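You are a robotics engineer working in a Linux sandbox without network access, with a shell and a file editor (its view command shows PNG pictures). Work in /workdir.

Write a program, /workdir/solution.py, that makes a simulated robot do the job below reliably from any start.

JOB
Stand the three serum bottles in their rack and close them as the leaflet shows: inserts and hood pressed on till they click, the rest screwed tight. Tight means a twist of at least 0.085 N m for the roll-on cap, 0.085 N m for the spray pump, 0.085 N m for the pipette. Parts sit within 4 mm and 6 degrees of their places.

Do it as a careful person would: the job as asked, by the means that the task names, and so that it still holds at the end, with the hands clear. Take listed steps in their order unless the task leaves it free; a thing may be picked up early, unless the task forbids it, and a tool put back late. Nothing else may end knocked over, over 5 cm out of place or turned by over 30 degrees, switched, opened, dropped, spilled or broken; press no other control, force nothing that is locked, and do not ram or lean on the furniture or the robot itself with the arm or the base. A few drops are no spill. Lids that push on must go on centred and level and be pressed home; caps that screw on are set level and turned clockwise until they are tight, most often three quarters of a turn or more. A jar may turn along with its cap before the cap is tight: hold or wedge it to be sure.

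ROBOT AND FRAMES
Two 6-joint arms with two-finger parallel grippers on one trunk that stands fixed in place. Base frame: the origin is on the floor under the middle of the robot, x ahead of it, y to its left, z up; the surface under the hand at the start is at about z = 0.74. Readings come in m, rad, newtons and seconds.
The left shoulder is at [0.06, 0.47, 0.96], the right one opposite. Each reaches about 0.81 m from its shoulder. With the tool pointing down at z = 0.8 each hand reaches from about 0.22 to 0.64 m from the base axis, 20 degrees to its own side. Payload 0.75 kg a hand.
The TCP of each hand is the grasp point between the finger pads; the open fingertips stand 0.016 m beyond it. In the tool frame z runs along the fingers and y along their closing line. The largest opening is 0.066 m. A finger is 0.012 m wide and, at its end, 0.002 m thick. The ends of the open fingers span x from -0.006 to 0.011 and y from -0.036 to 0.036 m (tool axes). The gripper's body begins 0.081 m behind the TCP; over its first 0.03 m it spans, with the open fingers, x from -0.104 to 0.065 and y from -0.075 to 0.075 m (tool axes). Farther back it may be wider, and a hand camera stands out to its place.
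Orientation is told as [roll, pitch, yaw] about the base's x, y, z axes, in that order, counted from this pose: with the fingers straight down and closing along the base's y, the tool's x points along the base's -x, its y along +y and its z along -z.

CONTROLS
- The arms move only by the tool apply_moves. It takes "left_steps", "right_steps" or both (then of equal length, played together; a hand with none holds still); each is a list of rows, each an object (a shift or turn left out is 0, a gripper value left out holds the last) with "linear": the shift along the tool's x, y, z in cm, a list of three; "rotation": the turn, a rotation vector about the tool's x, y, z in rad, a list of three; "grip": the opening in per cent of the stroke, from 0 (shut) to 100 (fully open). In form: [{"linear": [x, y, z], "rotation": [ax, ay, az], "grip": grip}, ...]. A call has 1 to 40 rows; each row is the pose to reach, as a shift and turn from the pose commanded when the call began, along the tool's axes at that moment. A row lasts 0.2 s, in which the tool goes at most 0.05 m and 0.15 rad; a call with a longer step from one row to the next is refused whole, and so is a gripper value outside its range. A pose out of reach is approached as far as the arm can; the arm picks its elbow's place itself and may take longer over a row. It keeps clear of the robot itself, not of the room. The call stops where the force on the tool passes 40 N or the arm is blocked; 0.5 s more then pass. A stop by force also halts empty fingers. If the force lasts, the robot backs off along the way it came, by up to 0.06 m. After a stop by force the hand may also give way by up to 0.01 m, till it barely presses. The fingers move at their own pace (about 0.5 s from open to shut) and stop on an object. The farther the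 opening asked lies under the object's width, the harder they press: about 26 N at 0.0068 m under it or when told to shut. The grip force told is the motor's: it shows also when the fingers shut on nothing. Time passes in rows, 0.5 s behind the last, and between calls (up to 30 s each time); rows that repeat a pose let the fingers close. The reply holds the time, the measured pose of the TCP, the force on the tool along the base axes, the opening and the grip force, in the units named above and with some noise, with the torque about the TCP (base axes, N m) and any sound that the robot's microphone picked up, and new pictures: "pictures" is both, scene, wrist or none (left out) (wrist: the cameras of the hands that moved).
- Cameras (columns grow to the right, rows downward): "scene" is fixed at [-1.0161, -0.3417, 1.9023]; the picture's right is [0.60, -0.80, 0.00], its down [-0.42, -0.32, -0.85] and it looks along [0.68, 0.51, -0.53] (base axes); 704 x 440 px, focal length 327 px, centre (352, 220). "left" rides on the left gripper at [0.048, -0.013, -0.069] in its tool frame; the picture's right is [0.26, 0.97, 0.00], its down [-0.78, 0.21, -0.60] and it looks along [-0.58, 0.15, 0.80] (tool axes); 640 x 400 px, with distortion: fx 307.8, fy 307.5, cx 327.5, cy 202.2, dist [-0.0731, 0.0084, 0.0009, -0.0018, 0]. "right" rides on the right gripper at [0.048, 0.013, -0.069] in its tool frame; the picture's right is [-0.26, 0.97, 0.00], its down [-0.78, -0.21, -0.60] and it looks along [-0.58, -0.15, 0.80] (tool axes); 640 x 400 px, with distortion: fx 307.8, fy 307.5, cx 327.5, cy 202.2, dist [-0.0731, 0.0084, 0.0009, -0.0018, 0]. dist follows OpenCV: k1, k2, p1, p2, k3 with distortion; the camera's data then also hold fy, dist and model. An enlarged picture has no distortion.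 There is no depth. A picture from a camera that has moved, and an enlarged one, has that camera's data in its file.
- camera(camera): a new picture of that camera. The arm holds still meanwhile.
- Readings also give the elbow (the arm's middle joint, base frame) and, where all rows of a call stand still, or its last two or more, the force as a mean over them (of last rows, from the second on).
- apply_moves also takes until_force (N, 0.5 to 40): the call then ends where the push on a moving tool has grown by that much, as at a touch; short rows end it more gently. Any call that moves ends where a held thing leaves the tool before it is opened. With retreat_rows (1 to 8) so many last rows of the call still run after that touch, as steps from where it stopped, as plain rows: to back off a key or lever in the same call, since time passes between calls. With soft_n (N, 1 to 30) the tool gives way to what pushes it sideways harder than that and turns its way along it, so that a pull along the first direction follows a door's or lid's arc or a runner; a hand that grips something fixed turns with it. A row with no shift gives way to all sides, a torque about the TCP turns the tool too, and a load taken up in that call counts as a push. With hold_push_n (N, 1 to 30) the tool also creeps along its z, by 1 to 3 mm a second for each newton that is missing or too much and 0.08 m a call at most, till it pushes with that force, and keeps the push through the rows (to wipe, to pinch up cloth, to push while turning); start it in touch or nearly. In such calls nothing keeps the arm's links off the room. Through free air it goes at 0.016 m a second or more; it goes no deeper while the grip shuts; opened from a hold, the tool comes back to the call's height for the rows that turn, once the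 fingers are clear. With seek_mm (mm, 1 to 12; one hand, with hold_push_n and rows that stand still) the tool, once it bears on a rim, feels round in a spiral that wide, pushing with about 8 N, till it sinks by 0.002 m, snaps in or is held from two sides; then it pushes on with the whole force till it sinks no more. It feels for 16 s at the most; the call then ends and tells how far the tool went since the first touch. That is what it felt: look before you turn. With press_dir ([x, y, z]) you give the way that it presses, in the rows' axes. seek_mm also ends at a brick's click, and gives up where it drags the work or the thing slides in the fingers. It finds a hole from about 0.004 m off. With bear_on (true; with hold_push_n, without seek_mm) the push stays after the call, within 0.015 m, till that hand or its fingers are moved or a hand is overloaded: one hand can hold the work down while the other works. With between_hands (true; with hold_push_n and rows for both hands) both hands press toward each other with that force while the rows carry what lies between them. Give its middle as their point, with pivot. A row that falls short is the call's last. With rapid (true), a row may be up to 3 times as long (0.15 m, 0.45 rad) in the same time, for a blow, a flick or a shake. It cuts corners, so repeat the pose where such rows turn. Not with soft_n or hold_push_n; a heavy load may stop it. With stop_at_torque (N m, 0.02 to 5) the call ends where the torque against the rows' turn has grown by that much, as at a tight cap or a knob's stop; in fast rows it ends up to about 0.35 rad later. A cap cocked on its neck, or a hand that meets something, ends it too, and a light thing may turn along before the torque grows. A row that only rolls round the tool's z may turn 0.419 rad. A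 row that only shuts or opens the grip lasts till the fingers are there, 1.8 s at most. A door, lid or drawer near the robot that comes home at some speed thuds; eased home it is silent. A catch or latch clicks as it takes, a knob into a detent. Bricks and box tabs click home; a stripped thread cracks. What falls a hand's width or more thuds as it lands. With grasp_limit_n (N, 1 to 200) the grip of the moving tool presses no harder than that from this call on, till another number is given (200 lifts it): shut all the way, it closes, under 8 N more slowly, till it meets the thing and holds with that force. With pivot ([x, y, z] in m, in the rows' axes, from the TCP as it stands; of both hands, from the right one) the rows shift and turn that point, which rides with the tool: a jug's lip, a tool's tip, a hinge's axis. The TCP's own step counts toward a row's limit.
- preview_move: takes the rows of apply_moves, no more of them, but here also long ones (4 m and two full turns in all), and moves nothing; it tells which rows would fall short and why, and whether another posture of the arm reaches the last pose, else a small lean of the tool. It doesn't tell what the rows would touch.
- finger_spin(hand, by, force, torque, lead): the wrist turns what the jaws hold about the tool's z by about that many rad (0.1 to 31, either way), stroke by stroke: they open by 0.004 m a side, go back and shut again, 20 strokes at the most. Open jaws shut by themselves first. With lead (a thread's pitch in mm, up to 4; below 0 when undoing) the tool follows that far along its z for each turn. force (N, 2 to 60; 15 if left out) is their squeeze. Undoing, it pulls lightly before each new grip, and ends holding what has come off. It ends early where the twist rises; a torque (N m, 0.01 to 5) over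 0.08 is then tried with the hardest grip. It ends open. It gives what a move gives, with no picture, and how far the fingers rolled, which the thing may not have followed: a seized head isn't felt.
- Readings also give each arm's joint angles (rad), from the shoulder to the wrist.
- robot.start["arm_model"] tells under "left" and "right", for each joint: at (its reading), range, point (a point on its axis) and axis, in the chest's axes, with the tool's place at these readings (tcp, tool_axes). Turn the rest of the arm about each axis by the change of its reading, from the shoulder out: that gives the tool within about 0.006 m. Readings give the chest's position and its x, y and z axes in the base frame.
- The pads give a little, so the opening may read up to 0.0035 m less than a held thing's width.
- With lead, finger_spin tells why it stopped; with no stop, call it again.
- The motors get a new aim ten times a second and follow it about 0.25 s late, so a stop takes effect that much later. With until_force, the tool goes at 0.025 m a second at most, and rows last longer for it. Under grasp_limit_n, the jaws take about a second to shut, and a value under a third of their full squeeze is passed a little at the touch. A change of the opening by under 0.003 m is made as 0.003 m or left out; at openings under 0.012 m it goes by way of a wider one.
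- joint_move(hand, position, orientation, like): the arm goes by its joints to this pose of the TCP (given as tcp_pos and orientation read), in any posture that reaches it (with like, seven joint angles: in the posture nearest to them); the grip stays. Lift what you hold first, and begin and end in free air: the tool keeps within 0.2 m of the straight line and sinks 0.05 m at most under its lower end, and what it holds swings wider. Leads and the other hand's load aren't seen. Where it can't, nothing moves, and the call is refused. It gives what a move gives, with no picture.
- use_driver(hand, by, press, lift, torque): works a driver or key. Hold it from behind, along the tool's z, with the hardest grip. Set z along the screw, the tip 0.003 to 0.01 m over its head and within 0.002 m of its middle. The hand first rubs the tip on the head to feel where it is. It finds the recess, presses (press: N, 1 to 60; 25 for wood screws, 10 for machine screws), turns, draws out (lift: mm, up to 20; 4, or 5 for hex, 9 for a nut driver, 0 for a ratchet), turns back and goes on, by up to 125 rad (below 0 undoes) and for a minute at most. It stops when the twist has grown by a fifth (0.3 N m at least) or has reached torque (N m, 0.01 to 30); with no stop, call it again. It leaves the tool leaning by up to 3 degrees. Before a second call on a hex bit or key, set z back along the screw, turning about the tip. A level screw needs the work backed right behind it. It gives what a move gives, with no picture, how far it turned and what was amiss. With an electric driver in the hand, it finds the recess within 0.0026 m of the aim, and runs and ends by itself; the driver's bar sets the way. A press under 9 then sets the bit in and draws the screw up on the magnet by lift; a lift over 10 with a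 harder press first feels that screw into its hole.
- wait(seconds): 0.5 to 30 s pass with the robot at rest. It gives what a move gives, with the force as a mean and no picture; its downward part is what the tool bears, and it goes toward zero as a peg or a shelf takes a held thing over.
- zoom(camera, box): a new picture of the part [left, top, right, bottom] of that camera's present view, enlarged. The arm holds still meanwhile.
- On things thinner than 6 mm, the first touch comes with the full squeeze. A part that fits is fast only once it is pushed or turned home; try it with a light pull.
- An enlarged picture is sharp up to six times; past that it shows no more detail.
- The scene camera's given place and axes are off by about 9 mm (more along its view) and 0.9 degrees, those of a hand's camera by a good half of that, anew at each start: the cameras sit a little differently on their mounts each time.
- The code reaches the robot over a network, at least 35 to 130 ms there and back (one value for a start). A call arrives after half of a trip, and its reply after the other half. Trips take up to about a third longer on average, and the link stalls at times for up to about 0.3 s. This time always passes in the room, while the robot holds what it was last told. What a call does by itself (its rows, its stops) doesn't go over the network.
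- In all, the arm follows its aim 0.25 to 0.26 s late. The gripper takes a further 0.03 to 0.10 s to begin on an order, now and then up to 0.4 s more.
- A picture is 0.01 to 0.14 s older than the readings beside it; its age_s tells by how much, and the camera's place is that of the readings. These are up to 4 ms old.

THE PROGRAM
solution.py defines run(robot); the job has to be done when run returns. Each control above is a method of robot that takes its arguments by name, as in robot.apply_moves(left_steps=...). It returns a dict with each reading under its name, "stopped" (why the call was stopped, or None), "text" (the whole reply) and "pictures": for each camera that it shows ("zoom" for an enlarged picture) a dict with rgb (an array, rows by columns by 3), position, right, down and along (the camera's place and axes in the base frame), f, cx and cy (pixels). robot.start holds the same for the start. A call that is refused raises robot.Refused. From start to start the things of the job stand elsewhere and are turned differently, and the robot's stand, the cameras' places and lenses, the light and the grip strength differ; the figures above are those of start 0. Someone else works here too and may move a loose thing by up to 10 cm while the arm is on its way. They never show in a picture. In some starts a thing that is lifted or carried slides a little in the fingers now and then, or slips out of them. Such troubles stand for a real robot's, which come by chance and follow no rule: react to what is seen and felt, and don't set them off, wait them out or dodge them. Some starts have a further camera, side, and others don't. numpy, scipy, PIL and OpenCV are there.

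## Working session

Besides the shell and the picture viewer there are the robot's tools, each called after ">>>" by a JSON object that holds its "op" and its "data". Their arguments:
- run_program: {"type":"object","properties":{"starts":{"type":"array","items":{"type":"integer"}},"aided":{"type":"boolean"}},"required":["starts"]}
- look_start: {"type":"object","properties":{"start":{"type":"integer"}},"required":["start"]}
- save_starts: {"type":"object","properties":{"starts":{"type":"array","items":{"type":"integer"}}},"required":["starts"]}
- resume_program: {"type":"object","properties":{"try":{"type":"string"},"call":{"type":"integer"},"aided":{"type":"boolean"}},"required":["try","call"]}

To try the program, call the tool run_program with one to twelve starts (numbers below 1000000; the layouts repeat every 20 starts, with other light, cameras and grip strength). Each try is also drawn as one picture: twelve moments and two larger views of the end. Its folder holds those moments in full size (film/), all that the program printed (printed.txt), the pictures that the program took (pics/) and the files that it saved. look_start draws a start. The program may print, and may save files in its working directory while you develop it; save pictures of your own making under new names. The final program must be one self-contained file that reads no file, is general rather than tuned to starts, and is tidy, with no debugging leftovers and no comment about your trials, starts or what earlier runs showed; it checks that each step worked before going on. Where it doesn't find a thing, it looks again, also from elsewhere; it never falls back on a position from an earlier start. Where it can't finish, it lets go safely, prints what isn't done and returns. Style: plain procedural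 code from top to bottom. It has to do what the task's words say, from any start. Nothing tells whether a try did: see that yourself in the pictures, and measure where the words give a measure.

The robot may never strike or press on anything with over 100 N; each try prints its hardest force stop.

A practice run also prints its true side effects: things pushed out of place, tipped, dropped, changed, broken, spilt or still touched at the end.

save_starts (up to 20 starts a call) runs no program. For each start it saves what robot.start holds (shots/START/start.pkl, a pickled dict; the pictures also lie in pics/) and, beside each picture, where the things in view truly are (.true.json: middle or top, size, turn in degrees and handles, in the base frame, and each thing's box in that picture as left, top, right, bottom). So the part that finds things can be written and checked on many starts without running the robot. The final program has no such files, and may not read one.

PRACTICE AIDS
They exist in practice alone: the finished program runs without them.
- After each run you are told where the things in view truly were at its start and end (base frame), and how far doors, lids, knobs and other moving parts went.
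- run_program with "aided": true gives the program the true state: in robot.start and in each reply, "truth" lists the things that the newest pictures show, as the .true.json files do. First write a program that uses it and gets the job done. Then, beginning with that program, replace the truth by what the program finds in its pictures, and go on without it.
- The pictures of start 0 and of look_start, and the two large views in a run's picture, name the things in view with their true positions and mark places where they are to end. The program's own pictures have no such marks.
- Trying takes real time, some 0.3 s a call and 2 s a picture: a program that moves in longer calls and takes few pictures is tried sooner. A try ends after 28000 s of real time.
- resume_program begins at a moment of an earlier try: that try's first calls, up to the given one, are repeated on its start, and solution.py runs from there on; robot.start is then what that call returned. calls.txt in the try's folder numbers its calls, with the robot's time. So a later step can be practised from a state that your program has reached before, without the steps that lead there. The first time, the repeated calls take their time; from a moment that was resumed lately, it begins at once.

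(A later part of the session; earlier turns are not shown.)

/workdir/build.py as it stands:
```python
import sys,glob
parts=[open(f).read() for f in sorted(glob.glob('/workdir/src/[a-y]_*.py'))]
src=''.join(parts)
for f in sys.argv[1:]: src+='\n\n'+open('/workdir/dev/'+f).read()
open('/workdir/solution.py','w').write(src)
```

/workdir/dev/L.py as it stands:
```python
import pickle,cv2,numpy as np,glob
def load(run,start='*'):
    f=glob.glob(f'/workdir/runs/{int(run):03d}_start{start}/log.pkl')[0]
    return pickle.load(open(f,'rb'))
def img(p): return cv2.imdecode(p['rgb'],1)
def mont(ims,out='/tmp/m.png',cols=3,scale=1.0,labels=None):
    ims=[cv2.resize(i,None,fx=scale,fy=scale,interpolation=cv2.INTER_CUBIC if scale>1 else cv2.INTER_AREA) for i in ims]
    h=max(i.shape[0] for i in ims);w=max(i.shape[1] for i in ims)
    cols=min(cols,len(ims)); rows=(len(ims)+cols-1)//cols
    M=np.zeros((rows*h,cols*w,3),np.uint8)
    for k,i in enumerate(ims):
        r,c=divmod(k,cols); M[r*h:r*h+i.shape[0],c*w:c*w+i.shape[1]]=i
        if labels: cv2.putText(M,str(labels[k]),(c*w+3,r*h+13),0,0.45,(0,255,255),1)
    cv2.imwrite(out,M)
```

```bash
cd /workdir && cat src/g_steps.py src/h_close.py
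```

```text
# ------------------------------------------------------- where things belong

ORDER = ('rose', 'lemon', 'turmeric', 'roller', 'wiper', 'cap', 'pump', 'hood', 'pipette')
BOTTLE_OF = {'roller': 'lemon', 'cap': 'lemon', 'pump': 'rose', 'hood': 'rose', 'wiper': 'turmeric',
             'pipette': 'turmeric', **{name: name for name in BOTTLES}}
# Each part's height on its bottle when it is home, and how much higher it lies while it is loose (mm).
HOMES = {'roller': (64, 1.5), 'wiper': (63, 1.5), 'cap': (58, 6), 'pump': (12, 6), 'hood': (75.9, 1.5),
         'pipette': (12, 6), **{name: (0, 0) for name in BOTTLES}}
# How far above its home each thing is where it may catch on a rim, and last where it is safely in (mm).
ENTRIES = {'roller': (8, 5.5), 'wiper': (9, 6.5), 'cap': (29, 22, 9.5), 'pump': (60, 14.5, 9.5),
           'hood': (21.6, 6.8, 4.3), 'pipette': (64, 17.3, 9.5), **{name: (22, 19) for name in BOTTLES}}
HOVER = 0.014
SEARCH = [np.zeros(3)] * 2 + [rot_z(a) @ [r * MM, 0, 0] for r in (1.3, 2.6) for a in np.radians([0, 180, 60, 240, 120, 300])]


def home(name):
    """The pose in which a thing is to end."""
    if name in BOTTLES:
        return THINGS['rack'] @ frame(place=(POCKET_X[name], 0, POCKET_FLOOR))
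    return frame(THINGS['rack'][:3, :3], carry(THINGS[BOTTLE_OF[name]], UP * HOMES[name][0] * MM))


def stack(name):
    """The things that stand in the same pocket as this one is to, from the bottle up."""
    return [other for other in WORLD['placed'] if BOTTLE_OF[other] == BOTTLE_OF[name]]


def move_things(names, pose):
    """Gives the first of these things a new pose, and lets the others go along."""
    change = pose @ inverse(THINGS[names[0]])
    for name in names:
        THINGS[name] = change @ THINGS[name]


def stack_edges(names, eye):
    """The edges of things that sit on one another, in the frame of the first."""
    shapes = [(SHAPES[name], inverse(THINGS[name]) @ THINGS[names[0]]) for name in names]
    edges = []
    for shape, back in shapes:
        points, runs = shape_edges(shape, carry(back, eye))
        points, runs = carry(inverse(back), points), runs @ back[:3, :3]
        for other, into in shapes:
            if into is not back:
                shows = ~hidden_by(other, carry(into, eye), carry(into, points))
                points, runs = points[shows], runs[shows]
        edges.append((points, runs))
    return np.vstack([points for points, _ in edges]), np.vstack([runs for _, runs in edges])


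def levelled(pose, height):
    return frame(rot_z(heading(pose[:3, 0])), np.r_[pose[:2, 3], height])


def refit_rack(picture):
    """Measures the rack as this picture shows it; tells whether it did show."""
    pose, share = fit_pose([(picture, camera_of(picture))], rack_edges, levelled(THINGS['rack'], WORLD['table']),
                           [0.003, 0.003, 0.001, 0, 0, 0.01], UP * RACK_HEIGHT, bold=(6, 3),
                           screens=others('rack') + held_things())
    note('rack', share, gap(pose, THINGS['rack'])[[0, 1, 2, 5]] * 1000)
    if share > 0.55:
        move_things(['rack'] + WORLD['placed'], pose)
    return share > 0.55


def refit_stack(picture, names):
    """Measures the rack, and then a bottle in it with these parts; tells whether either showed."""
    seen = refit_rack(picture)
    if names:
        top = max(carry(THINGS[name], UP * SHAPES[name]['height'])[2] for name in names) - THINGS[names[0]][2, 3]
        centre = UP * (top - 0.012)
        near = enlarge(picture, carry(THINGS[names[0]], centre), 0.028)
        start = levelled(THINGS[names[0]], home(names[0])[2, 3])
        pose, share = fit_pose([(near, camera_of(near))], lambda eye: stack_edges(names, eye), start,
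                               [0.002, 0.002, 0.001, 0, 0, 0.02], centre, bold=(3,), close=(1.4, 1, 0.7, 0.5),
                               slack=0, screens=others(*names) + held_things())
        note('stack', share, (pose[:3, 3] - home(names[0])[:3, 3]) * 1000)
        if share > 0.55 and np.linalg.norm(pose[:3, 3] - home(names[0])[:3, 3]) < 0.007:
            move_things(stack(names[0]), pose)
            seen = True
    return seen


def locate_rack(hand):
    """Looks for the rack from farther off, in case it has been moved."""
    for picture in pictures_of(hand, THINGS['rack'][:3, 3], (0.22, 0.3), 2):
        if refit_rack(picture):
            return
    for picture in pictures_of(hand, THINGS['rack'][:3, 3], (0.33, 0.45), 4):
        pose, share = spot_rack(picture)
        if share > 0.5:
            move_things(['rack'] + WORLD['placed'], levelled(pose, WORLD['table']))
            if refit_rack(picture):
                return
    raise Trouble('the rack was not found')


# ----------------------------------------------------------------- planning

def ranked(options):
    return sorted((option for option in options if option[0] < np.inf), key=lambda option: option[0])


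def stance_at_home(hand, name, hold, maps):
    return best_stance(hand, name, home(name), hold, maps, ENTRIES[name][0] * MM + HOVER)


def finishes_for(name, pose):
    """The hands and grasps that suit a thing resting like this and can put it home, with their strain."""
    maps = maps_without(name, *stack(name))
    return ranked((mark + stance_at_home(hand, name, hold, maps)[0], hand, hold)
                  for hand in HANDS for mark, hold in grasps(name, pose, 65))


def carriers_for(name):
    """The hands and grasps that can lift a thing where it is, with their strain."""
    maps = maps_without(name)
    return ranked((mark + best_stance(hand, name, THINGS[name], hold, maps, 0.03)[0], hand, hold)
                  for hand in HANDS for mark, hold in grasps(name, THINGS[name]))


def best_plan(name, pose, finishes, maps):
    """The least strain with which a thing can go from this pose to its home, the hand and the grasp."""
    best = (np.inf, None, None)
    for cost, hand, hold in finishes:
        if cost < best[0]:
            cost += best_stance(hand, name, pose, hold, maps, 0.03)[0]
            best = min(best, (cost, hand, hold), key=lambda plan: plan[0])
    return best


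def best_relay(name, carriers, upright):
    """The best free place and turn in which to put a thing down, so that it can be taken anew from there.

    carriers lists the (strain, hand, grasp) with which it can be brought. Gives the whole strain, the
    hand, the grasp and the pose.
    """
    chance, maps = WORLD['chance'], maps_without(name)
    room = cv2.distanceTransform(((maps[0][0] == 0) & (WORLD['top'] > 0)).astype(np.uint8), cv2.DIST_L2, 3) * MAP_STEP
    places = MAP_CELLS[(room > 0.025) & (np.abs(MAP_CELLS[..., 1] + 0.1) < 0.45)]
    turn = np.eye(3) if upright else LYING
    finishes = finishes_for(name, frame(turn))[:6] if BOTTLE_OF[name] in WORLD['placed'] + [name] else []
    best = (np.inf, None, None, None)
    for place in chance.permutation(places)[:400]:
        pose = resting(name, rot_z(chance.uniform(0, 2 * np.pi)) @ turn, *place)
        spare = room[cells_of(carry(pose, SOLIDS[name][::7]))].min()
        if spare < 0.015:
            continue
        from_rack = -depth_in(SHAPES['rack'], carry(inverse(THINGS['rack']), np.r_[place, WORLD['table'] + 0.01]))
        cost = min(best_plan(name, pose, finishes, maps)[0], 8) + 20 * max(0.045 - spare, 0) + 20 * max(0.07 - from_rack, 0)
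        for effort, hand, hold in carriers:
            if cost + effort < best[0]:
                whole = cost + effort + best_stance(hand, name, pose, hold, maps, 0.03)[0]
                best = min(best, (whole, hand, hold, pose), key=lambda option: option[0])
    return best


# ------------------------------------------------------- fetching and placing

def lay_down(hand, wish=None):
    """Puts the held thing on the table: in the wished pose if the grip allows it, else at a free place."""
    arm = ARM[hand]
    name, hold, maps = arm['held'], inverse(arm['grip']), maps_without()
    pose = None if wish is None else best_stance(hand, name, wish, hold, maps, 0.03)[1]
    for upright in (arm['upright'], False):
        if pose is None:
            wish = best_relay(name, [(0, hand, hold)], upright)[3]
            pose = None if wish is None else best_stance(hand, name, wish, hold, maps, 0.03)[1]
    if pose is None:
        raise Trouble('the %s cannot be put down as it is held' % name)
    travel(hand, reach(hand, shifted(pose @ hold, UP * 0.03)))
    try:
        measure_held(hand, look(hand))
    except Trouble:
        if not arm['held']:
            raise
    goal = pose @ inverse(arm['grip'])
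    slide(hand, shifted(goal, UP * 0.008))
    lower(hand, shifted(goal, -UP * 0.003), 1)
    THINGS[name] = resting(name, pose[:3, :3], *middle_of(name, true_tool(hand) @ arm['grip'])[:2])
    let_go(hand)


def relay(name, limit=np.inf):
    """Puts a thing down where it is easier to take, if the strain stays under the limit; tells whether it did."""
    whole, hand, hold, place = best_relay(name, carriers_for(name)[:8], THINGS[name][2, 2] > 0.7)
    note('relay', name, whole, hand, place)
    if whole < limit:
        pick(hand, name, hold)
        lay_down(hand, place)
    return whole < limit


def fetch(name):
    """Takes a thing so that it can go to its home, putting it down on the way if need be; gives the hand."""
    for relays in range(4):
        locate(name)
        pose = THINGS[name]
        cost, hand, hold = best_plan(name, pose, finishes_for(name, pose), maps_without(name))
        note('direct', name, cost, hand, hold is not None and np.degrees(np.arctan2(-hold[0, 2], -hold[2, 2])))
        awkward = not relays and cost > (2.6 if is_lying(pose) else 1.5)
        if (hand is None or awkward) and relay(name, cost - 0.4):
            continue
        if hand is not None:
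            pick(hand, name, hold)
            return hand
    raise Trouble('the %s cannot be taken in a way that suits' % name)


def make_way():
    """Moves aside the parts that could no longer be taken once the bottles stand in the rack."""
    for count, name in enumerate(ORDER):
        if name in THINGS and count:
            now = dict(THINGS)
            for earlier in ORDER[:count]:
                THINGS[earlier] = home(earlier)
            later = carriers_for(name)
            THINGS.clear()
            THINGS.update(now)
            if not later and carriers_for(name):
                locate(name)
                relay(name)


def set_on(hand):
    """Lets the held thing into its place, feeling about where it catches on a rim, and lets go of it."""
    arm = ARM[hand]
    name = arm['held']
    *entries, inside = np.array(ENTRIES[name]) * MM

    def tool_at(height, offset=0):
        return shifted(home(name) @ spin, UP * height + offset) @ inverse(arm['grip'])

    def measure():
        picture = look(hand)
        measure_held(hand, picture)
        return refit_stack(picture, stack(name))

    for confirmed in (False, True):
        _, pose = stance_at_home(hand, name, inverse(arm['grip']), maps_without(*stack(name)))
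        if pose is None:
            raise Trouble('the %s cannot be put in its place as it is held' % name)
        spin = inverse(home(name)) @ pose
        travel(hand, reach(hand, tool_at(entries[0] + HOVER)))
        if measure() or confirmed:
            break
        locate_rack(hand)
    LINK['heard'] = ''
    for entry, end in zip(entries, [height + 0.005 for height in entries[1:]] + [0]):
        for offset in SEARCH:
            slide(hand, tool_at(entry + 0.005, offset))
            measure()
            settle(hand, tool_at(entry + 0.002, offset), carry(arm['grip'], UP * (entries[0] - entry)))
            left = end + lower(hand, tool_at(end, offset), 2)
            note('left', name, entry * 1000, offset[:2] * 1000, left * 1000, truth(name), truth(BOTTLE_OF[name]))
            if left < max(end + 0.002, inside):
                break
        else:
            slide(hand, tool_at(entries[0] + HOVER))
            raise Trouble('the %s does not go into its place' % name)
    THINGS[name] = shifted(home(name), UP * left)
    WORLD['placed'].append(name)
    let_go(hand)


def check_seat(hand, name):
    """Measures how a thing sits in its place, and gives its height above its home.

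    One that is not in counts as loose again.
    """
    shape, loose = SHAPES[name], HOMES[name][1] * MM
    views = []
    for q in [None] + most_varied(hand, viewpoints(hand, middle_of(name), (0.13, 0.2), 0.015, 0.9), 2,
                                  lambda q: unit(true_camera(hand, q)[:3, 3] - middle_of(name))):
        if q is not None:
            travel(hand, q)
        picture = look(hand)
        refit_stack(picture, stack(name)[:-1])
        near = enlarge(picture, carry(THINGS[name], UP * (shape['height'] - 0.012)), 0.034)
        views.append((near, camera_of(near)))
        starts = [shifted(home(name), UP * height) for height in {0, loose, ENTRIES[name][-2] * MM, ENTRIES[name][-1] * MM}]
        pose, share = max((fit_pose(views, lambda eye: shape_edges(shape, eye), start,
                                    [0.002, 0.002, 0.003, 0.03, 0.03, 0.03 * (name in BOTTLES)], shape['middle'],
                                    bold=(3,), close=(1.8, 1.2, 0.8, 0.5), screens=others(name)) for start in starts),
                          key=lambda found: found[1])
        miss, tilt = middle_of(name, pose) - middle_of(name, home(name)), angle(pose[:3, 2], UP)
        note('seat', name, share, miss * 1000, np.degrees(tilt), truth(name))
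        if share > 0.6 and np.hypot(*miss[:2]) < 2.5 * MM and -3 * MM < miss[2] < loose + 2.5 * MM and tilt < 0.09:
            THINGS[name] = shifted(home(name), UP * np.clip(miss[2], 0, loose))
            return miss[2]
    WORLD['placed'].remove(name)
    THINGS[name] = pose
    raise Trouble('the %s does not sit in its place' % name)


# ------------------------------------------------------ pressing and screwing

LEANS = np.radians([0, -10, 10, -16, 16, -22, 22, -28, 28, -34, 34, -40, 40])
PRESS_OPENING = {'roller': 0.0, 'wiper': 0.012, 'hood': 0.006}
BALL_RADIUS = 0.005
PITCH = 0.003
TIGHT = 0.2   # N m; the 0.085 asked for, with room for the friction in the wrist


def come_to(hand, name, hold, clear):
    """Brings the empty hand down to just above this pose in the frame of a part on its bottle."""
    travel(hand, reach(hand, shifted(THINGS[name] @ hold, UP * (clear + 0.02))))
    for height in (clear + 0.008, 0.004):
        if not refit_stack(look(hand), stack(name)):
            locate_rack(hand)
            raise Trouble('the %s was not where it had been' % name)
        slide(hand, shifted(THINGS[name] @ hold, UP * height))


def press(name):
    """Presses a part home with the fingertips, harder and harder until it clicks; gives the hand."""
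    maps, top, options = maps_without(*stack(name)), UP * SHAPES[name]['height'], []
    for lean in LEANS:
        turn = rot_y(lean) @ TOOL_DOWN
        if name == 'roller':
            hold = frame(turn, top - UP * BALL_RADIUS - turn @ [3.2 * MM, 0, 0.016 + BALL_RADIUS])
        else:
            hold = frame(turn, top - turn @ [(3.2 - 5.4 * np.sign(lean)) * MM, 0, 0.016])
        options += [(*best_stance(hand, name, THINGS[name], hold, maps, 0.025), hand, hold) for hand in HANDS]
    if not ranked(options):
        raise Trouble('the %s cannot be reached to press it' % name)
    _, pose, hand, hold = ranked(options)[0]
    hold = inverse(THINGS[name]) @ pose @ hold
    take_turn(hand)
    set_fingers(hand, PRESS_OPENING[name])
    come_to(hand, name, hold, 0.005)
    settle(hand, shifted(THINGS[name] @ hold, UP * 0.004), (0.003, 0, 0.016))
    lower(hand, shifted(THINGS[name] @ hold, -UP * 0.005), 1)
    touch = ARM[hand]['q']
    for push in range(8, 36, 3):
        if 'snap' in LINK['heard'] or follow(hand, [touch], push=push)['stopped']:
            break
    note('pressed', name, hand, np.degrees(angle(hold[:3, 2], -UP)), push, LINK['heard'].strip(), truth(name))
    relax(hand)
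    slide(hand, shifted(THINGS[name] @ hold, UP * 0.025))
    return hand


def plan_strokes(name):
    """The hand that is to screw a part on, its grasp, and the spins at which a stroke begins and ends."""
    heights, fingers = obstacles(stack(name)), finger_points(opening_for(name))
    spins = -np.arange(0, 3 * np.pi, 0.1)
    for lean in LEANS:
        turn = rot_y(lean) @ TOOL_DOWN
        hold = frame(turn, UP * (HOLDS[name][0] + 1) * MM - turn @ [3 * MM * (lean != 0), 0, 0.016 - PAD_DEPTH])
        tools = [home(name) @ frame(rot_z(spin)) @ hold for spin in spins]
        clear = headroom(tools, heights, fingers) > 0
        options = []
        for hand in HANDS:
            costs = np.full(len(spins), np.inf)
            for k in np.flatnonzero(clear):
                q = reach(hand, tools[k], 0.08)
                if q is not None and reach(hand, shifted(tools[k], UP * 0.06), 0.03) is not None:
                    costs[k] = strain(hand, q)
            options += [(costs[k:k + count].max() - 0.1 * count, hand, hold, spins[k], spins[k + count - 1])
                        for count in ((11, 16) if lean else (11, 16, 22, 34)) for k in range(len(spins) - count)]
        if ranked(options):
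            return ranked(options)[0][1:]
    raise Trouble('the %s cannot be reached to screw it on' % name)


def screw(name):
    """Turns a part clockwise about its own axis, stroke by stroke, until it is tight; gives the hand.

    A light grip slips before the twist can do harm. Where the part resists, a firm one tries how tight it is.
    """
    hand, hold, first, last = plan_strokes(name)
    arm, lean = ARM[hand], angle(hold[:3, 2], -UP)
    note('strokes', name, hand, np.degrees(lean), first - last)
    take_turn(hand)
    set_fingers(hand, opening_for(name))
    come_to(hand, name, frame(rot_z(first)) @ hold, SHAPES[name]['height'] - HOLDS[name][0] * MM - 0.006)
    loose, turned = THINGS[name][2, 3] - home(name)[2, 3], 0.0

    def tool_at(spin):
        return shifted(home(name), UP * max(loose - PITCH * turned / (2 * np.pi), 0)) @ frame(rot_z(spin)) @ hold

    def swing(begin, end, **options):
        path = [reach(hand, tool_at(spin)) for spin in np.linspace(begin, end, 2 + int(abs(end - begin) / 0.12))[1:]]
        if any(q is None for q in path) or follow(hand, path, **options)['stopped']:
            raise Trouble('the hand could not turn about the %s' % name)
        return STIFFNESS[5] * (arm['command'][5] - arm['q'][5] - arm['sag'][5]) / np.cos(lean)

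    def stroke(squeeze, end, step, enough, readings):
        nonlocal turned
        settle(hand, tool_at(first), carry(inverse(hold), UP * HOLDS[name][0] * MM), 0.9 * MM, 5)
        set_fingers(hand, 0, grasp_limit_n=squeeze)
        if abs(arm['width'] - HOLDS[name][2] * MM) > 3 * MM:
            raise Trouble('the fingers missed the %s' % name)
        spins, twists = np.linspace(first, end, 1 + int(round((first - end) / step))), [0] * readings
        for before, spin in zip(spins, spins[1:]):
            turned += before - spin
            twists.append(swing(before, spin, push=3))
            if np.mean(twists[-readings:]) > enough:
                break
        note('stroke', turned, ' '.join('%.0f' % (t * 100) for t in twists[readings:]), truth(name, hand), truth(BOTTLE_OF[name])[-9:])
        relax(hand)
        set_fingers(hand, opening_for(name))
        swing(spin, first)
        return np.mean(twists[-readings:]) > enough

    while turned < 8 * np.pi:
        resists = stroke(12, last, 0.4, 0.11 + 0.15 * np.tan(lean), 1)
        due = PITCH * turned / (2 * np.pi) > loose + 0.8 * MM
        if (resists or due) and stroke(26, first - 0.6, 0.025, TIGHT + 0.1 * np.tan(lean), 3):
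            slide(hand, shifted(tool_at(first), UP * 0.045))
            return hand
    raise Trouble('the %s does not get tight' % name)


# ------------------------------------------------------------------ the job

def do_step(name):
    """Puts one thing in its place, makes it fast, and checks that it is."""
    if name in WORLD['placed']:
        hand = nearer_hand(middle_of(name))
        take_turn(hand)
    else:
        hand = fetch(name)
        set_on(hand)
    check_seat(hand, name)
    if name in PRESS_OPENING:
        if 'snap' not in LINK['heard']:
            press(name)
        if 'snap' not in LINK['heard']:
            raise Trouble('the %s has not clicked' % name)
    elif name not in BOTTLES and check_seat(screw(name), name) > 3 * MM:
        raise Trouble('the %s is tight but not down' % name)
    THINGS[name] = home(name)


def free_hands():
    """Puts down what is held, and draws the hands back from whatever they were doing."""
    for hand, arm in ARM.items():
        if arm['command'] is None:
            anchor(hand)
        if np.abs(arm['q'] - parked(hand)).max() > 0.1:
            relax(hand)
            tool = true_tool(hand)
            if arm['held']:
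                way_out = shifted(tool, UP * 0.07)
            else:
                set_fingers(hand, min(arm['width'] + 0.012, STROKE))
                way_out = backed_off(tool, APPROACH)
            if tool[2, 3] < WORLD['table'] + 0.17 and reach(hand, way_out) is not None:
                slide(hand, way_out)
            if arm['held']:
                lay_down(hand)


def persist(tries, action, *arguments):
    """Tries an action until it works, freeing the hands after each mishap; tells whether it did."""
    for attempt in range(tries):
        try:
            if attempt:
                free_hands()
            action(*arguments)
            return True
        except Trouble as trouble:
            print('%s.' % str(trouble).capitalize())
            note('TROUBLE', trouble)
    return False


def withdraw():
    free_hands()
    for hand in HANDS:
        take_turn(hand)


def run(robot):
    connect(robot)
    to_do = list(ORDER)
    if persist(3, take_stock):
        persist(3, make_way)
        while to_do and persist(6, do_step, to_do[0]):
            to_do.pop(0)
    persist(3, withdraw)
    print('Not done: ' + ', '.join(to_do) if to_do else 'All three bottles stand closed in the rack.')
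```

```bash
cd /workdir && cat dev/logger.py dev/xp.py dev/full.py dev/S.py dev/g5.py; ls runs | tail -20
```

```text
import pickle, traceback
LOG = []
def _slim(r):
    rr = {k: v for k, v in r.items() if k != 'pictures'}
    rr['pictures'] = {c: {k: (v if k != 'rgb' else cv2.imencode('.jpg', v[:, :, ::-1], [1, 93, cv2.IMWRITE_JPEG_SAMPLING_FACTOR, cv2.IMWRITE_JPEG_SAMPLING_FACTOR_444])[1]) for k, v in p.items()} for c, p in (r.get('pictures') or {}).items()}
    return rr
def _stack():
    import sys
    f = sys._getframe(2); out = []
    while f and f.f_code.co_name not in ('run', 'persist'): out.append(f.f_code.co_name); f = f.f_back
    return '/'.join(n for n in out[::-1] if n not in ('call', 'play', 'wrapped'))
def _state():
    return dict(things={k: v.copy() for k, v in THINGS.items()}, table=WORLD.get('table'), small={k: __import__('copy').deepcopy(v) for k, v in WORLD.items() if k not in ('heights', 'empty', 'top', 'chance')},
                arm={h: {k: (v.copy() if hasattr(v, 'copy') else v) for k, v in a.items()} for h, a in ARM.items()})
class Logged:
    def __init__(s, robot):
        s.robot, s.start, s.Refused = robot, robot.start, robot.Refused
        LOG.append(('start', None, {}, _slim(robot.start), None))
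    def __getattr__(s, name):
        def wrapped(**kw):
            st = _state(); r = getattr(s.robot, name)(**kw)
            LOG.append((name, _stack(), kw, _slim(r), st)); return r
        return wrapped
def save_state(name):
    w = {k: v for k, v in WORLD.items() if k not in ('sights', 'pictures')}
    w['empty'] = np.packbits(w['empty'])
    pickle.dump(dict(ARM=ARM, WORLD=w, THINGS=THINGS, calls=len(LOG) - 1), open(name + '.pkl', 'wb'))
def load_state(path):
    d = pickle.load(open(path, 'rb'))
    d['WORLD']['empty'] = np.unpackbits(d['WORLD']['empty']).reshape(WORLD['empty'].shape)
    ARM.update(d['ARM']); WORLD.update(d['WORLD']); THINGS.update(d['THINGS'])
def logged(main):
    def run(robot):
        np.set_printoptions(precision=2, suppress=True, linewidth=200)
        try: main(Logged(robot))
        except Exception: print(traceback.format_exc()[-1500:])
        finally: pickle.dump(LOG, open('log.pkl', 'wb')); open('notes.txt', 'w').write('\n'.join(NOTES) + '\n')
    return run
TN={'rack':'bottle rack','lemon':'lemon serum','rose':'rose serum','turmeric':'turmeric serum','roller':'roller ball','cap':'roll-on cap','pump':'spray pump','hood':'pump hood','wiper':'neck wiper','pipette':'pipette'}
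NOTES=[]
def truth(name,fresh=None):
    if fresh and 'truth' in LINK['reply']: call('camera',camera=fresh)
    for t in LINK['reply'].get('truth') or []:
        if t['name'].startswith(TN[name]) and 'block' not in t['name']: return '%s@%s y%d t%d'%(name[:3],str((np.array(t['centre'])*1000).round().astype(int).tolist()).replace(' ',''),t['yaw'],t['tilt'])
    return ''
def _f(a):
    if isinstance(a,float): return '%.1f'%a if abs(a)>=3 else '%.2f'%a
    if isinstance(a,np.ndarray): return str((a[:3,3]*1000 if a.shape==(4,4) else a).round(1).tolist()).replace(' ','')
    return str(a)
def note(*a):
    NOTES.append(' '.join(['#%d'%(len(LOG)-1)]+[_f(x) for x in a]))
    if LINK.get('loud'): print(NOTES[-1])
def resume(robot,path):
    robot.start.setdefault('arm_model',pickle.load(open('/workdir/shots/3/start.pkl','rb'))['arm_model'])
    connect(robot); load_state(path); take_readings(robot.start)
def extra(r): return ' '.join(l[:400] for l in r['text'].splitlines() if not l.startswith(('left_','right_','chest','t:','left joints','right joints')))
def say(tag,h='right',*names):
    r=LINK['reply']; note(tag,'z',true_tool(h)[2,3]*1000,'F',ARM[h]['force'],'T',np.array(r[h+'_torque'])*100,'w',ARM[h]['width']*1000,'lag',((ARM[h]['command']-ARM[h]['q']-ARM[h]['sag'])*1000).round(),*[truth(n) for n in names],extra(r))
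def resume_at(robot,path,log,i):
    resume(robot,path); st=pickle.load(open(log,'rb'))[i+1][4]
    ARM.update({h:dict(a) for h,a in st['arm'].items()}); THINGS.clear(); THINGS.update(st['things']); WORLD.update(st.get('small',{})); take_readings(robot.start)
_do_step = do_step
def do_step(name):
    note('STEP', name); save_state('st_' + name); _do_step(name)
run = logged(run)
import glob,pickle
for _f in sorted(glob.glob('/workdir/src/[a-y]_*.py')): exec(compile(open(_f).read(),_f,'exec'))
exec(open('/workdir/dev/logger.py').read())
from L import load,img,mont
np.set_printoptions(precision=2,suppress=True,linewidth=200)
NAMES={'bottle rack':'rack','lemon serum bottle':'lemon','rose serum bottle':'rose','turmeric serum bottle':'turmeric','roller ball':'roller','roll-on cap':'cap','spray pump':'pump','pump hood':'hood','neck wiper':'wiper','pipette':'pipette'}
def rundir(run,start='*'): return glob.glob(f'/workdir/runs/{int(run):03d}_start{start}')[0]
def offline(L):
    class R: pass
    r=R(); r.start=dict(L[0][3])
    if 'arm_model' not in r.start: r.start.update({k:v for k,v in load(6,6)[0][3].items() if k in('arm_model',)})
    connect(r)
def state_at(L,i):
    st=L[i][4]; ARM.update({h:dict(a) for h,a in st['arm'].items()}); THINGS.clear(); THINGS.update(st['things']); WORLD['table']=st['table']
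def pic_of(L,i,h=None):
    j=i
    while 'right_tcp_pos' not in L[j][3]: j-=1
    take_readings(L[j][3]); ps=L[i][3]['pictures']
    h=h or L[i][2].get('camera') or list(ps)[0]
    p=dict(ps.get('zoom') or ps[h]); p['rgb']=img(p)[:,:,::-1]
    P=develop(h,p); P['i']=i; return P
def bgr(P): return np.ascontiguousarray((P['image'][:,:,::-1]//16).astype(np.uint8))
def dots(o,px,col=(0,0,255),r=5):
    for p in px:
        if abs(p).max()<5000: cv2.circle(o,tuple((p*8).round().astype(int).tolist()),r,col,-1,cv2.LINE_AA,3)
PAL=np.array([(0,120,0),(230,230,230),(0,0,0),(0,230,255),(200,120,255),(20,70,140),(255,80,0),(128,128,0),(80,80,80)],np.uint8)
def showmap(h):
    v=cv2.applyColorMap(np.clip(h/0.15*255,0,255).astype(np.uint8),cv2.COLORMAP_JET); v[h==0]=0
    return np.ascontiguousarray(v[80:420,60:270].transpose(1,0,2)[::-1,::-1])
def crop(P,cam,pose,name,half=None,size=260,draw=True):
    sh=SHAPES[name]; C=inverse(cam)@pose; c=carry(C,[0,0,sh['height']/2]); px=project(P,c)
    half=(half or max(0.022,sh['height']*0.7))*P['lens'][0,0]/c[2]; k=size/2/half
    o=cv2.warpAffine(bgr(P),np.array([[k,0,size/2-k*px[0]],[0,k,size/2-k*px[1]]]),(size,size),flags=cv2.INTER_CUBIC)
    if draw: dots(o,(project(P,carry(C,shape_edges(sh,inverse(C)[:3,3])[0]))-px)*k+size/2,r=6)
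    return o
def scat(series,w=300,h=230,title='',line=False):
    o=np.full((h,w,3),255,np.uint8); xs=np.concatenate([np.ravel(s[0]) for s in series]); ys=np.concatenate([np.ravel(s[1]) for s in series])
    x0,x1,y0,y1=xs.min(),xs.max()+1e-9,ys.min(),ys.max()+1e-9
    f=lambda x,y:(int(8+(x-x0)/(x1-x0)*(w-16)),int(h-16-(y-y0)/(y1-y0)*(h-36)))
    cv2.line(o,f(0,y0),f(0,y1),(200,200,200)); cv2.line(o,f(x0,0),f(x1,0),(200,200,200))
    for s,c in zip(series,[(200,0,0),(0,0,220),(0,150,0),(0,140,220),(160,0,160),(0,0,0)]*9):
        p=[f(x,y) for x,y in zip(s[0],s[1])]
        for a in p: cv2.circle(o,a,2,c,-1)
        if line: cv2.polylines(o,[np.array(p)],False,c)
    cv2.putText(o,'%s x[%.3g,%.3g] y[%.3g,%.3g]'%(title,x0,x1,y0,y1),(3,12),0,0.38,(0,0,0),1); cv2.rectangle(o,(0,0),(w-1,h-1),(0,0,0))
    return o
exec(open('/workdir/dev/xp.py').read())
def restore(run,st,name='st'):
    L=load(run,st); offline(L); load_state(rundir(run,st)+'/'+name+'.pkl'); return L
def all_pics(L,upto=None,frm=1):
    return [pic_of(L,i) for i in range(frm,upto or len(L)) if L[i][0]=='apply_moves' and L[i][3]['pictures']]
def truths(L,upto=None):
    T={}
    for l in L[:upto]:
        for t in l[3].get('truth') or []:
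            if t['name'] in NAMES: T[NAMES[t['name']]]=t
    return T
from S import *
from S import _f
import sys
run,st,n,b=int(sys.argv[1]),int(sys.argv[2]),sys.argv[3],sys.argv[4]; a,z=int(sys.argv[5]),int(sys.argv[6])
L=load(run,st); offline(L); ims=[]; labs=[]; z=min(z,len(L)-1)
for i in range(a,z+1):
    state_at(L,i+1 if i+1<len(L) else i)
    if 'right_tcp_pos' in L[i][3]:
        take_readings(L[i][3]); h=[h for h in HANDS if h+'_steps' in L[i][2] or L[i][2].get('hand')==h]; h=h[0] if h else 'right'
    P=true_tool(h)@ARM[h]['grip'] if ARM[h]['held'] else None
    if len(sys.argv)<8 and 'right_tcp_pos' in L[i][3]: print(i,L[i][1][-20:],truth(n)[len(n):],truth(b)[len(b):],'' if P is None else _f((P[:3,3]-THINGS[b][:3,3])*1000) if b in THINGS else '',_f(ARM[h]['force']),'w%.1f'%(ARM[h]['width']*1000),extra(L[i][3])[:80])
    if L[i][3]['pictures']:
        p=pic_of(L,i,h); o=bgr(p)
        for name,pose in [(n,P if P is not None else THINGS.get(n)),(b,THINGS.get(b))]:
            if pose is not None and name!='rack':
                C=inverse(camera_of(p))@pose; dots(o,project(p,carry(C,shape_edges(SHAPES[name],inverse(C)[:3,3])[0])),r=6)
        ims.append(o); labs.append(i)
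if ims: mont(ims[-9:],cols=2 if len(ims)<5 else 3,scale=0.8 if len(ims)<5 else 0.66,labels=labs[-9:])
015_start3
016_start3
017_start20
017_start22
017_start24
017_start25
017_start27
017_start29
018_start3
019_start3
020_start3
021_start3
022_start3
023_start3
024_start3
025_start3
026_start3
027_start3
028_start3
029_start3
```

```bash
cd /workdir && python3 build.py logger.py xp.py full.py && python3 -c "import solution"
```

```text
(no output)
```

>>> {"op": "run_program", "data": {"starts": [3,2], "aided": true}}

```text
start 3: the program ran to its end; ended at 1851 s after 1004 calls; force stops 0; side effects: none; picture: runs/030_start3/film.png
truly, at the start (base frame, m): bottle rack middle [0.478, -0.208, 0.757], turned 93.0 degrees; lemon serum bottle middle [0.358, -0.113, 0.776], turned -57.0 degrees; rose serum bottle middle [0.343, -0.046, 0.776], turned 147.0 degrees; turmeric serum bottle middle [0.489, 0.075, 0.776], turned -34.0 degrees; roller ball middle [0.572, -0.126, 0.749], turned -150.0 degrees; roll-on cap middle [0.574, -0.216, 0.753], turned 67.0 degrees; spray pump middle [0.378, -0.24, 0.753], turned -82.0 degrees; pump hood middle [0.416, -0.043, 0.753], turned 93.0 degrees; neck wiper middle [0.398, 0.108, 0.746], turned 178.0 degrees; pipette middle [0.494, -0.012, 0.753], turned -115.0 degrees; honey pot middle [0.35, 0.165, 0.766], turned -90.0 degrees; flour pot middle [0.44, 0.165, 0.763], turned -90.0 degrees; pipette block middle [0.46, -0.34, 0.766], turned -90.0 degrees; juice beaker middle [0.35, 0.245, 0.765], turned -90.0 degrees; cork stopper middle [0.525, 0.165, 0.75], turned -90.0 degrees; strainer middle [0.45, 0.245, 0.75], turned -90.0 degrees
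truly, at the end (base frame, m): bottle rack middle [0.478, -0.208, 0.757], turned 93.0 degrees; lemon serum bottle middle [0.481, -0.268, 0.788], turned 0.0 degrees; rose serum bottle middle [0.478, -0.208, 0.788], turned 91.0 degrees; turmeric serum bottle middle [0.475, -0.148, 0.788], turned 0.0 degrees; roll-on cap middle [0.481, -0.268, 0.827], turned -28.0 degrees; spray pump middle [0.478, -0.208, 0.807], turned 172.0 degrees; pump hood middle [0.478, -0.208, 0.841], turned 83.0 degrees; neck wiper middle [0.475, -0.148, 0.822], turned 151.0 degrees; pipette middle [0.475, -0.148, 0.811], turned 129.0 degrees; stirring spoon middle [0.331, 0.54, 0.761], turned -90.0 degrees; cut lemon middle [0.325, 0.35, 0.757], turned -90.0 degrees; spoon rest middle [0.33, 0.545, 0.747], turned -90.0 degrees; pipette block middle [0.46, -0.34, 0.766], turned -90.0 degrees; mask board middle [0.475, 0.45, 0.76], turned -90.0 degrees; juice beaker middle [0.35, 0.245, 0.765], turned -90.0 degrees; strainer middle [0.45, 0.245, 0.75], turned -90.0 degrees
All three bottles stand closed in the rack.

start 2: the program ran to its end; ended at 2587 s after 808 calls; force stops 0; side effects: none; picture: runs/030_start2/film.png
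truly, at the start (base frame, m): bottle rack middle [0.451, -0.126, 0.757], turned 95.0 degrees; lemon serum bottle middle [0.534, -0.083, 0.776], turned 173.0 degrees; rose serum bottle middle [0.487, 0.018, 0.776], turned 109.0 degrees; turmeric serum bottle middle [0.312, -0.164, 0.776], turned 172.0 degrees; roller ball middle [0.579, -0.027, 0.749], turned 48.0 degrees; roll-on cap middle [0.583, -0.188, 0.753], turned 36.0 degrees; spray pump middle [0.31, -0.057, 0.753], turned 128.0 degrees; pump hood middle [0.406, -0.412, 0.753], turned -9.0 degrees; neck wiper middle [0.347, -0.268, 0.746], turned -7.0 degrees; pipette middle [0.396, 0.016, 0.753], turned 176.0 degrees; pipette block middle [0.46, -0.34, 0.766], turned -90.0 degrees; honey pot middle [0.35, 0.165, 0.766], turned -90.0 degrees; flour pot middle [0.44, 0.165, 0.763], turned -90.0 degrees; juice beaker middle [0.35, 0.245, 0.765], turned -90.0 degrees; strainer middle [0.45, 0.245, 0.75], turned -90.0 degrees; cork stopper middle [0.525, 0.165, 0.75], turned -90.0 degrees
truly, at the end (base frame, m): bottle rack middle [0.451, -0.126, 0.757], turned 95.0 degrees; lemon serum bottle middle [0.534, -0.083, 0.776], turned 173.0 degrees; rose serum bottle middle [0.452, -0.126, 0.788], turned 95.0 degrees; turmeric serum bottle middle [0.312, -0.164, 0.776], turned 172.0 degrees; roll-on cap middle [0.583, -0.188, 0.753], turned 36.0 degrees; spray pump middle [0.31, -0.057, 0.753], turned 128.0 degrees; pump hood middle [0.406, -0.412, 0.753], turned -9.0 degrees; neck wiper middle [0.347, -0.268, 0.746], turned -7.0 degrees; pipette middle [0.396, 0.016, 0.753], turned 176.0 degrees; stirring spoon middle [0.33, 0.54, 0.761], turned -90.0 degrees; cut lemon middle [0.325, 0.351, 0.757], turned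 -90.0 degrees; spoon rest middle [0.33, 0.545, 0.747], turned -90.0 degrees; pipette block middle [0.46, -0.34, 0.766], turned -90.0 degrees; mask board middle [0.475, 0.45, 0.76], turned -90.0 degrees; juice beaker middle [0.35, 0.245, 0.765], turned -90.0 degrees; strainer middle [0.45, 0.245, 0.75], turned -90.0 degrees
The rose does not sit in its place.
The rose was not found.
The rose was not found.
The rose was not found.
The rose was not found.
The rose was not found.
Not done: rose, lemon, turmeric, roller, wiper, cap, pump, hood, pipette
```

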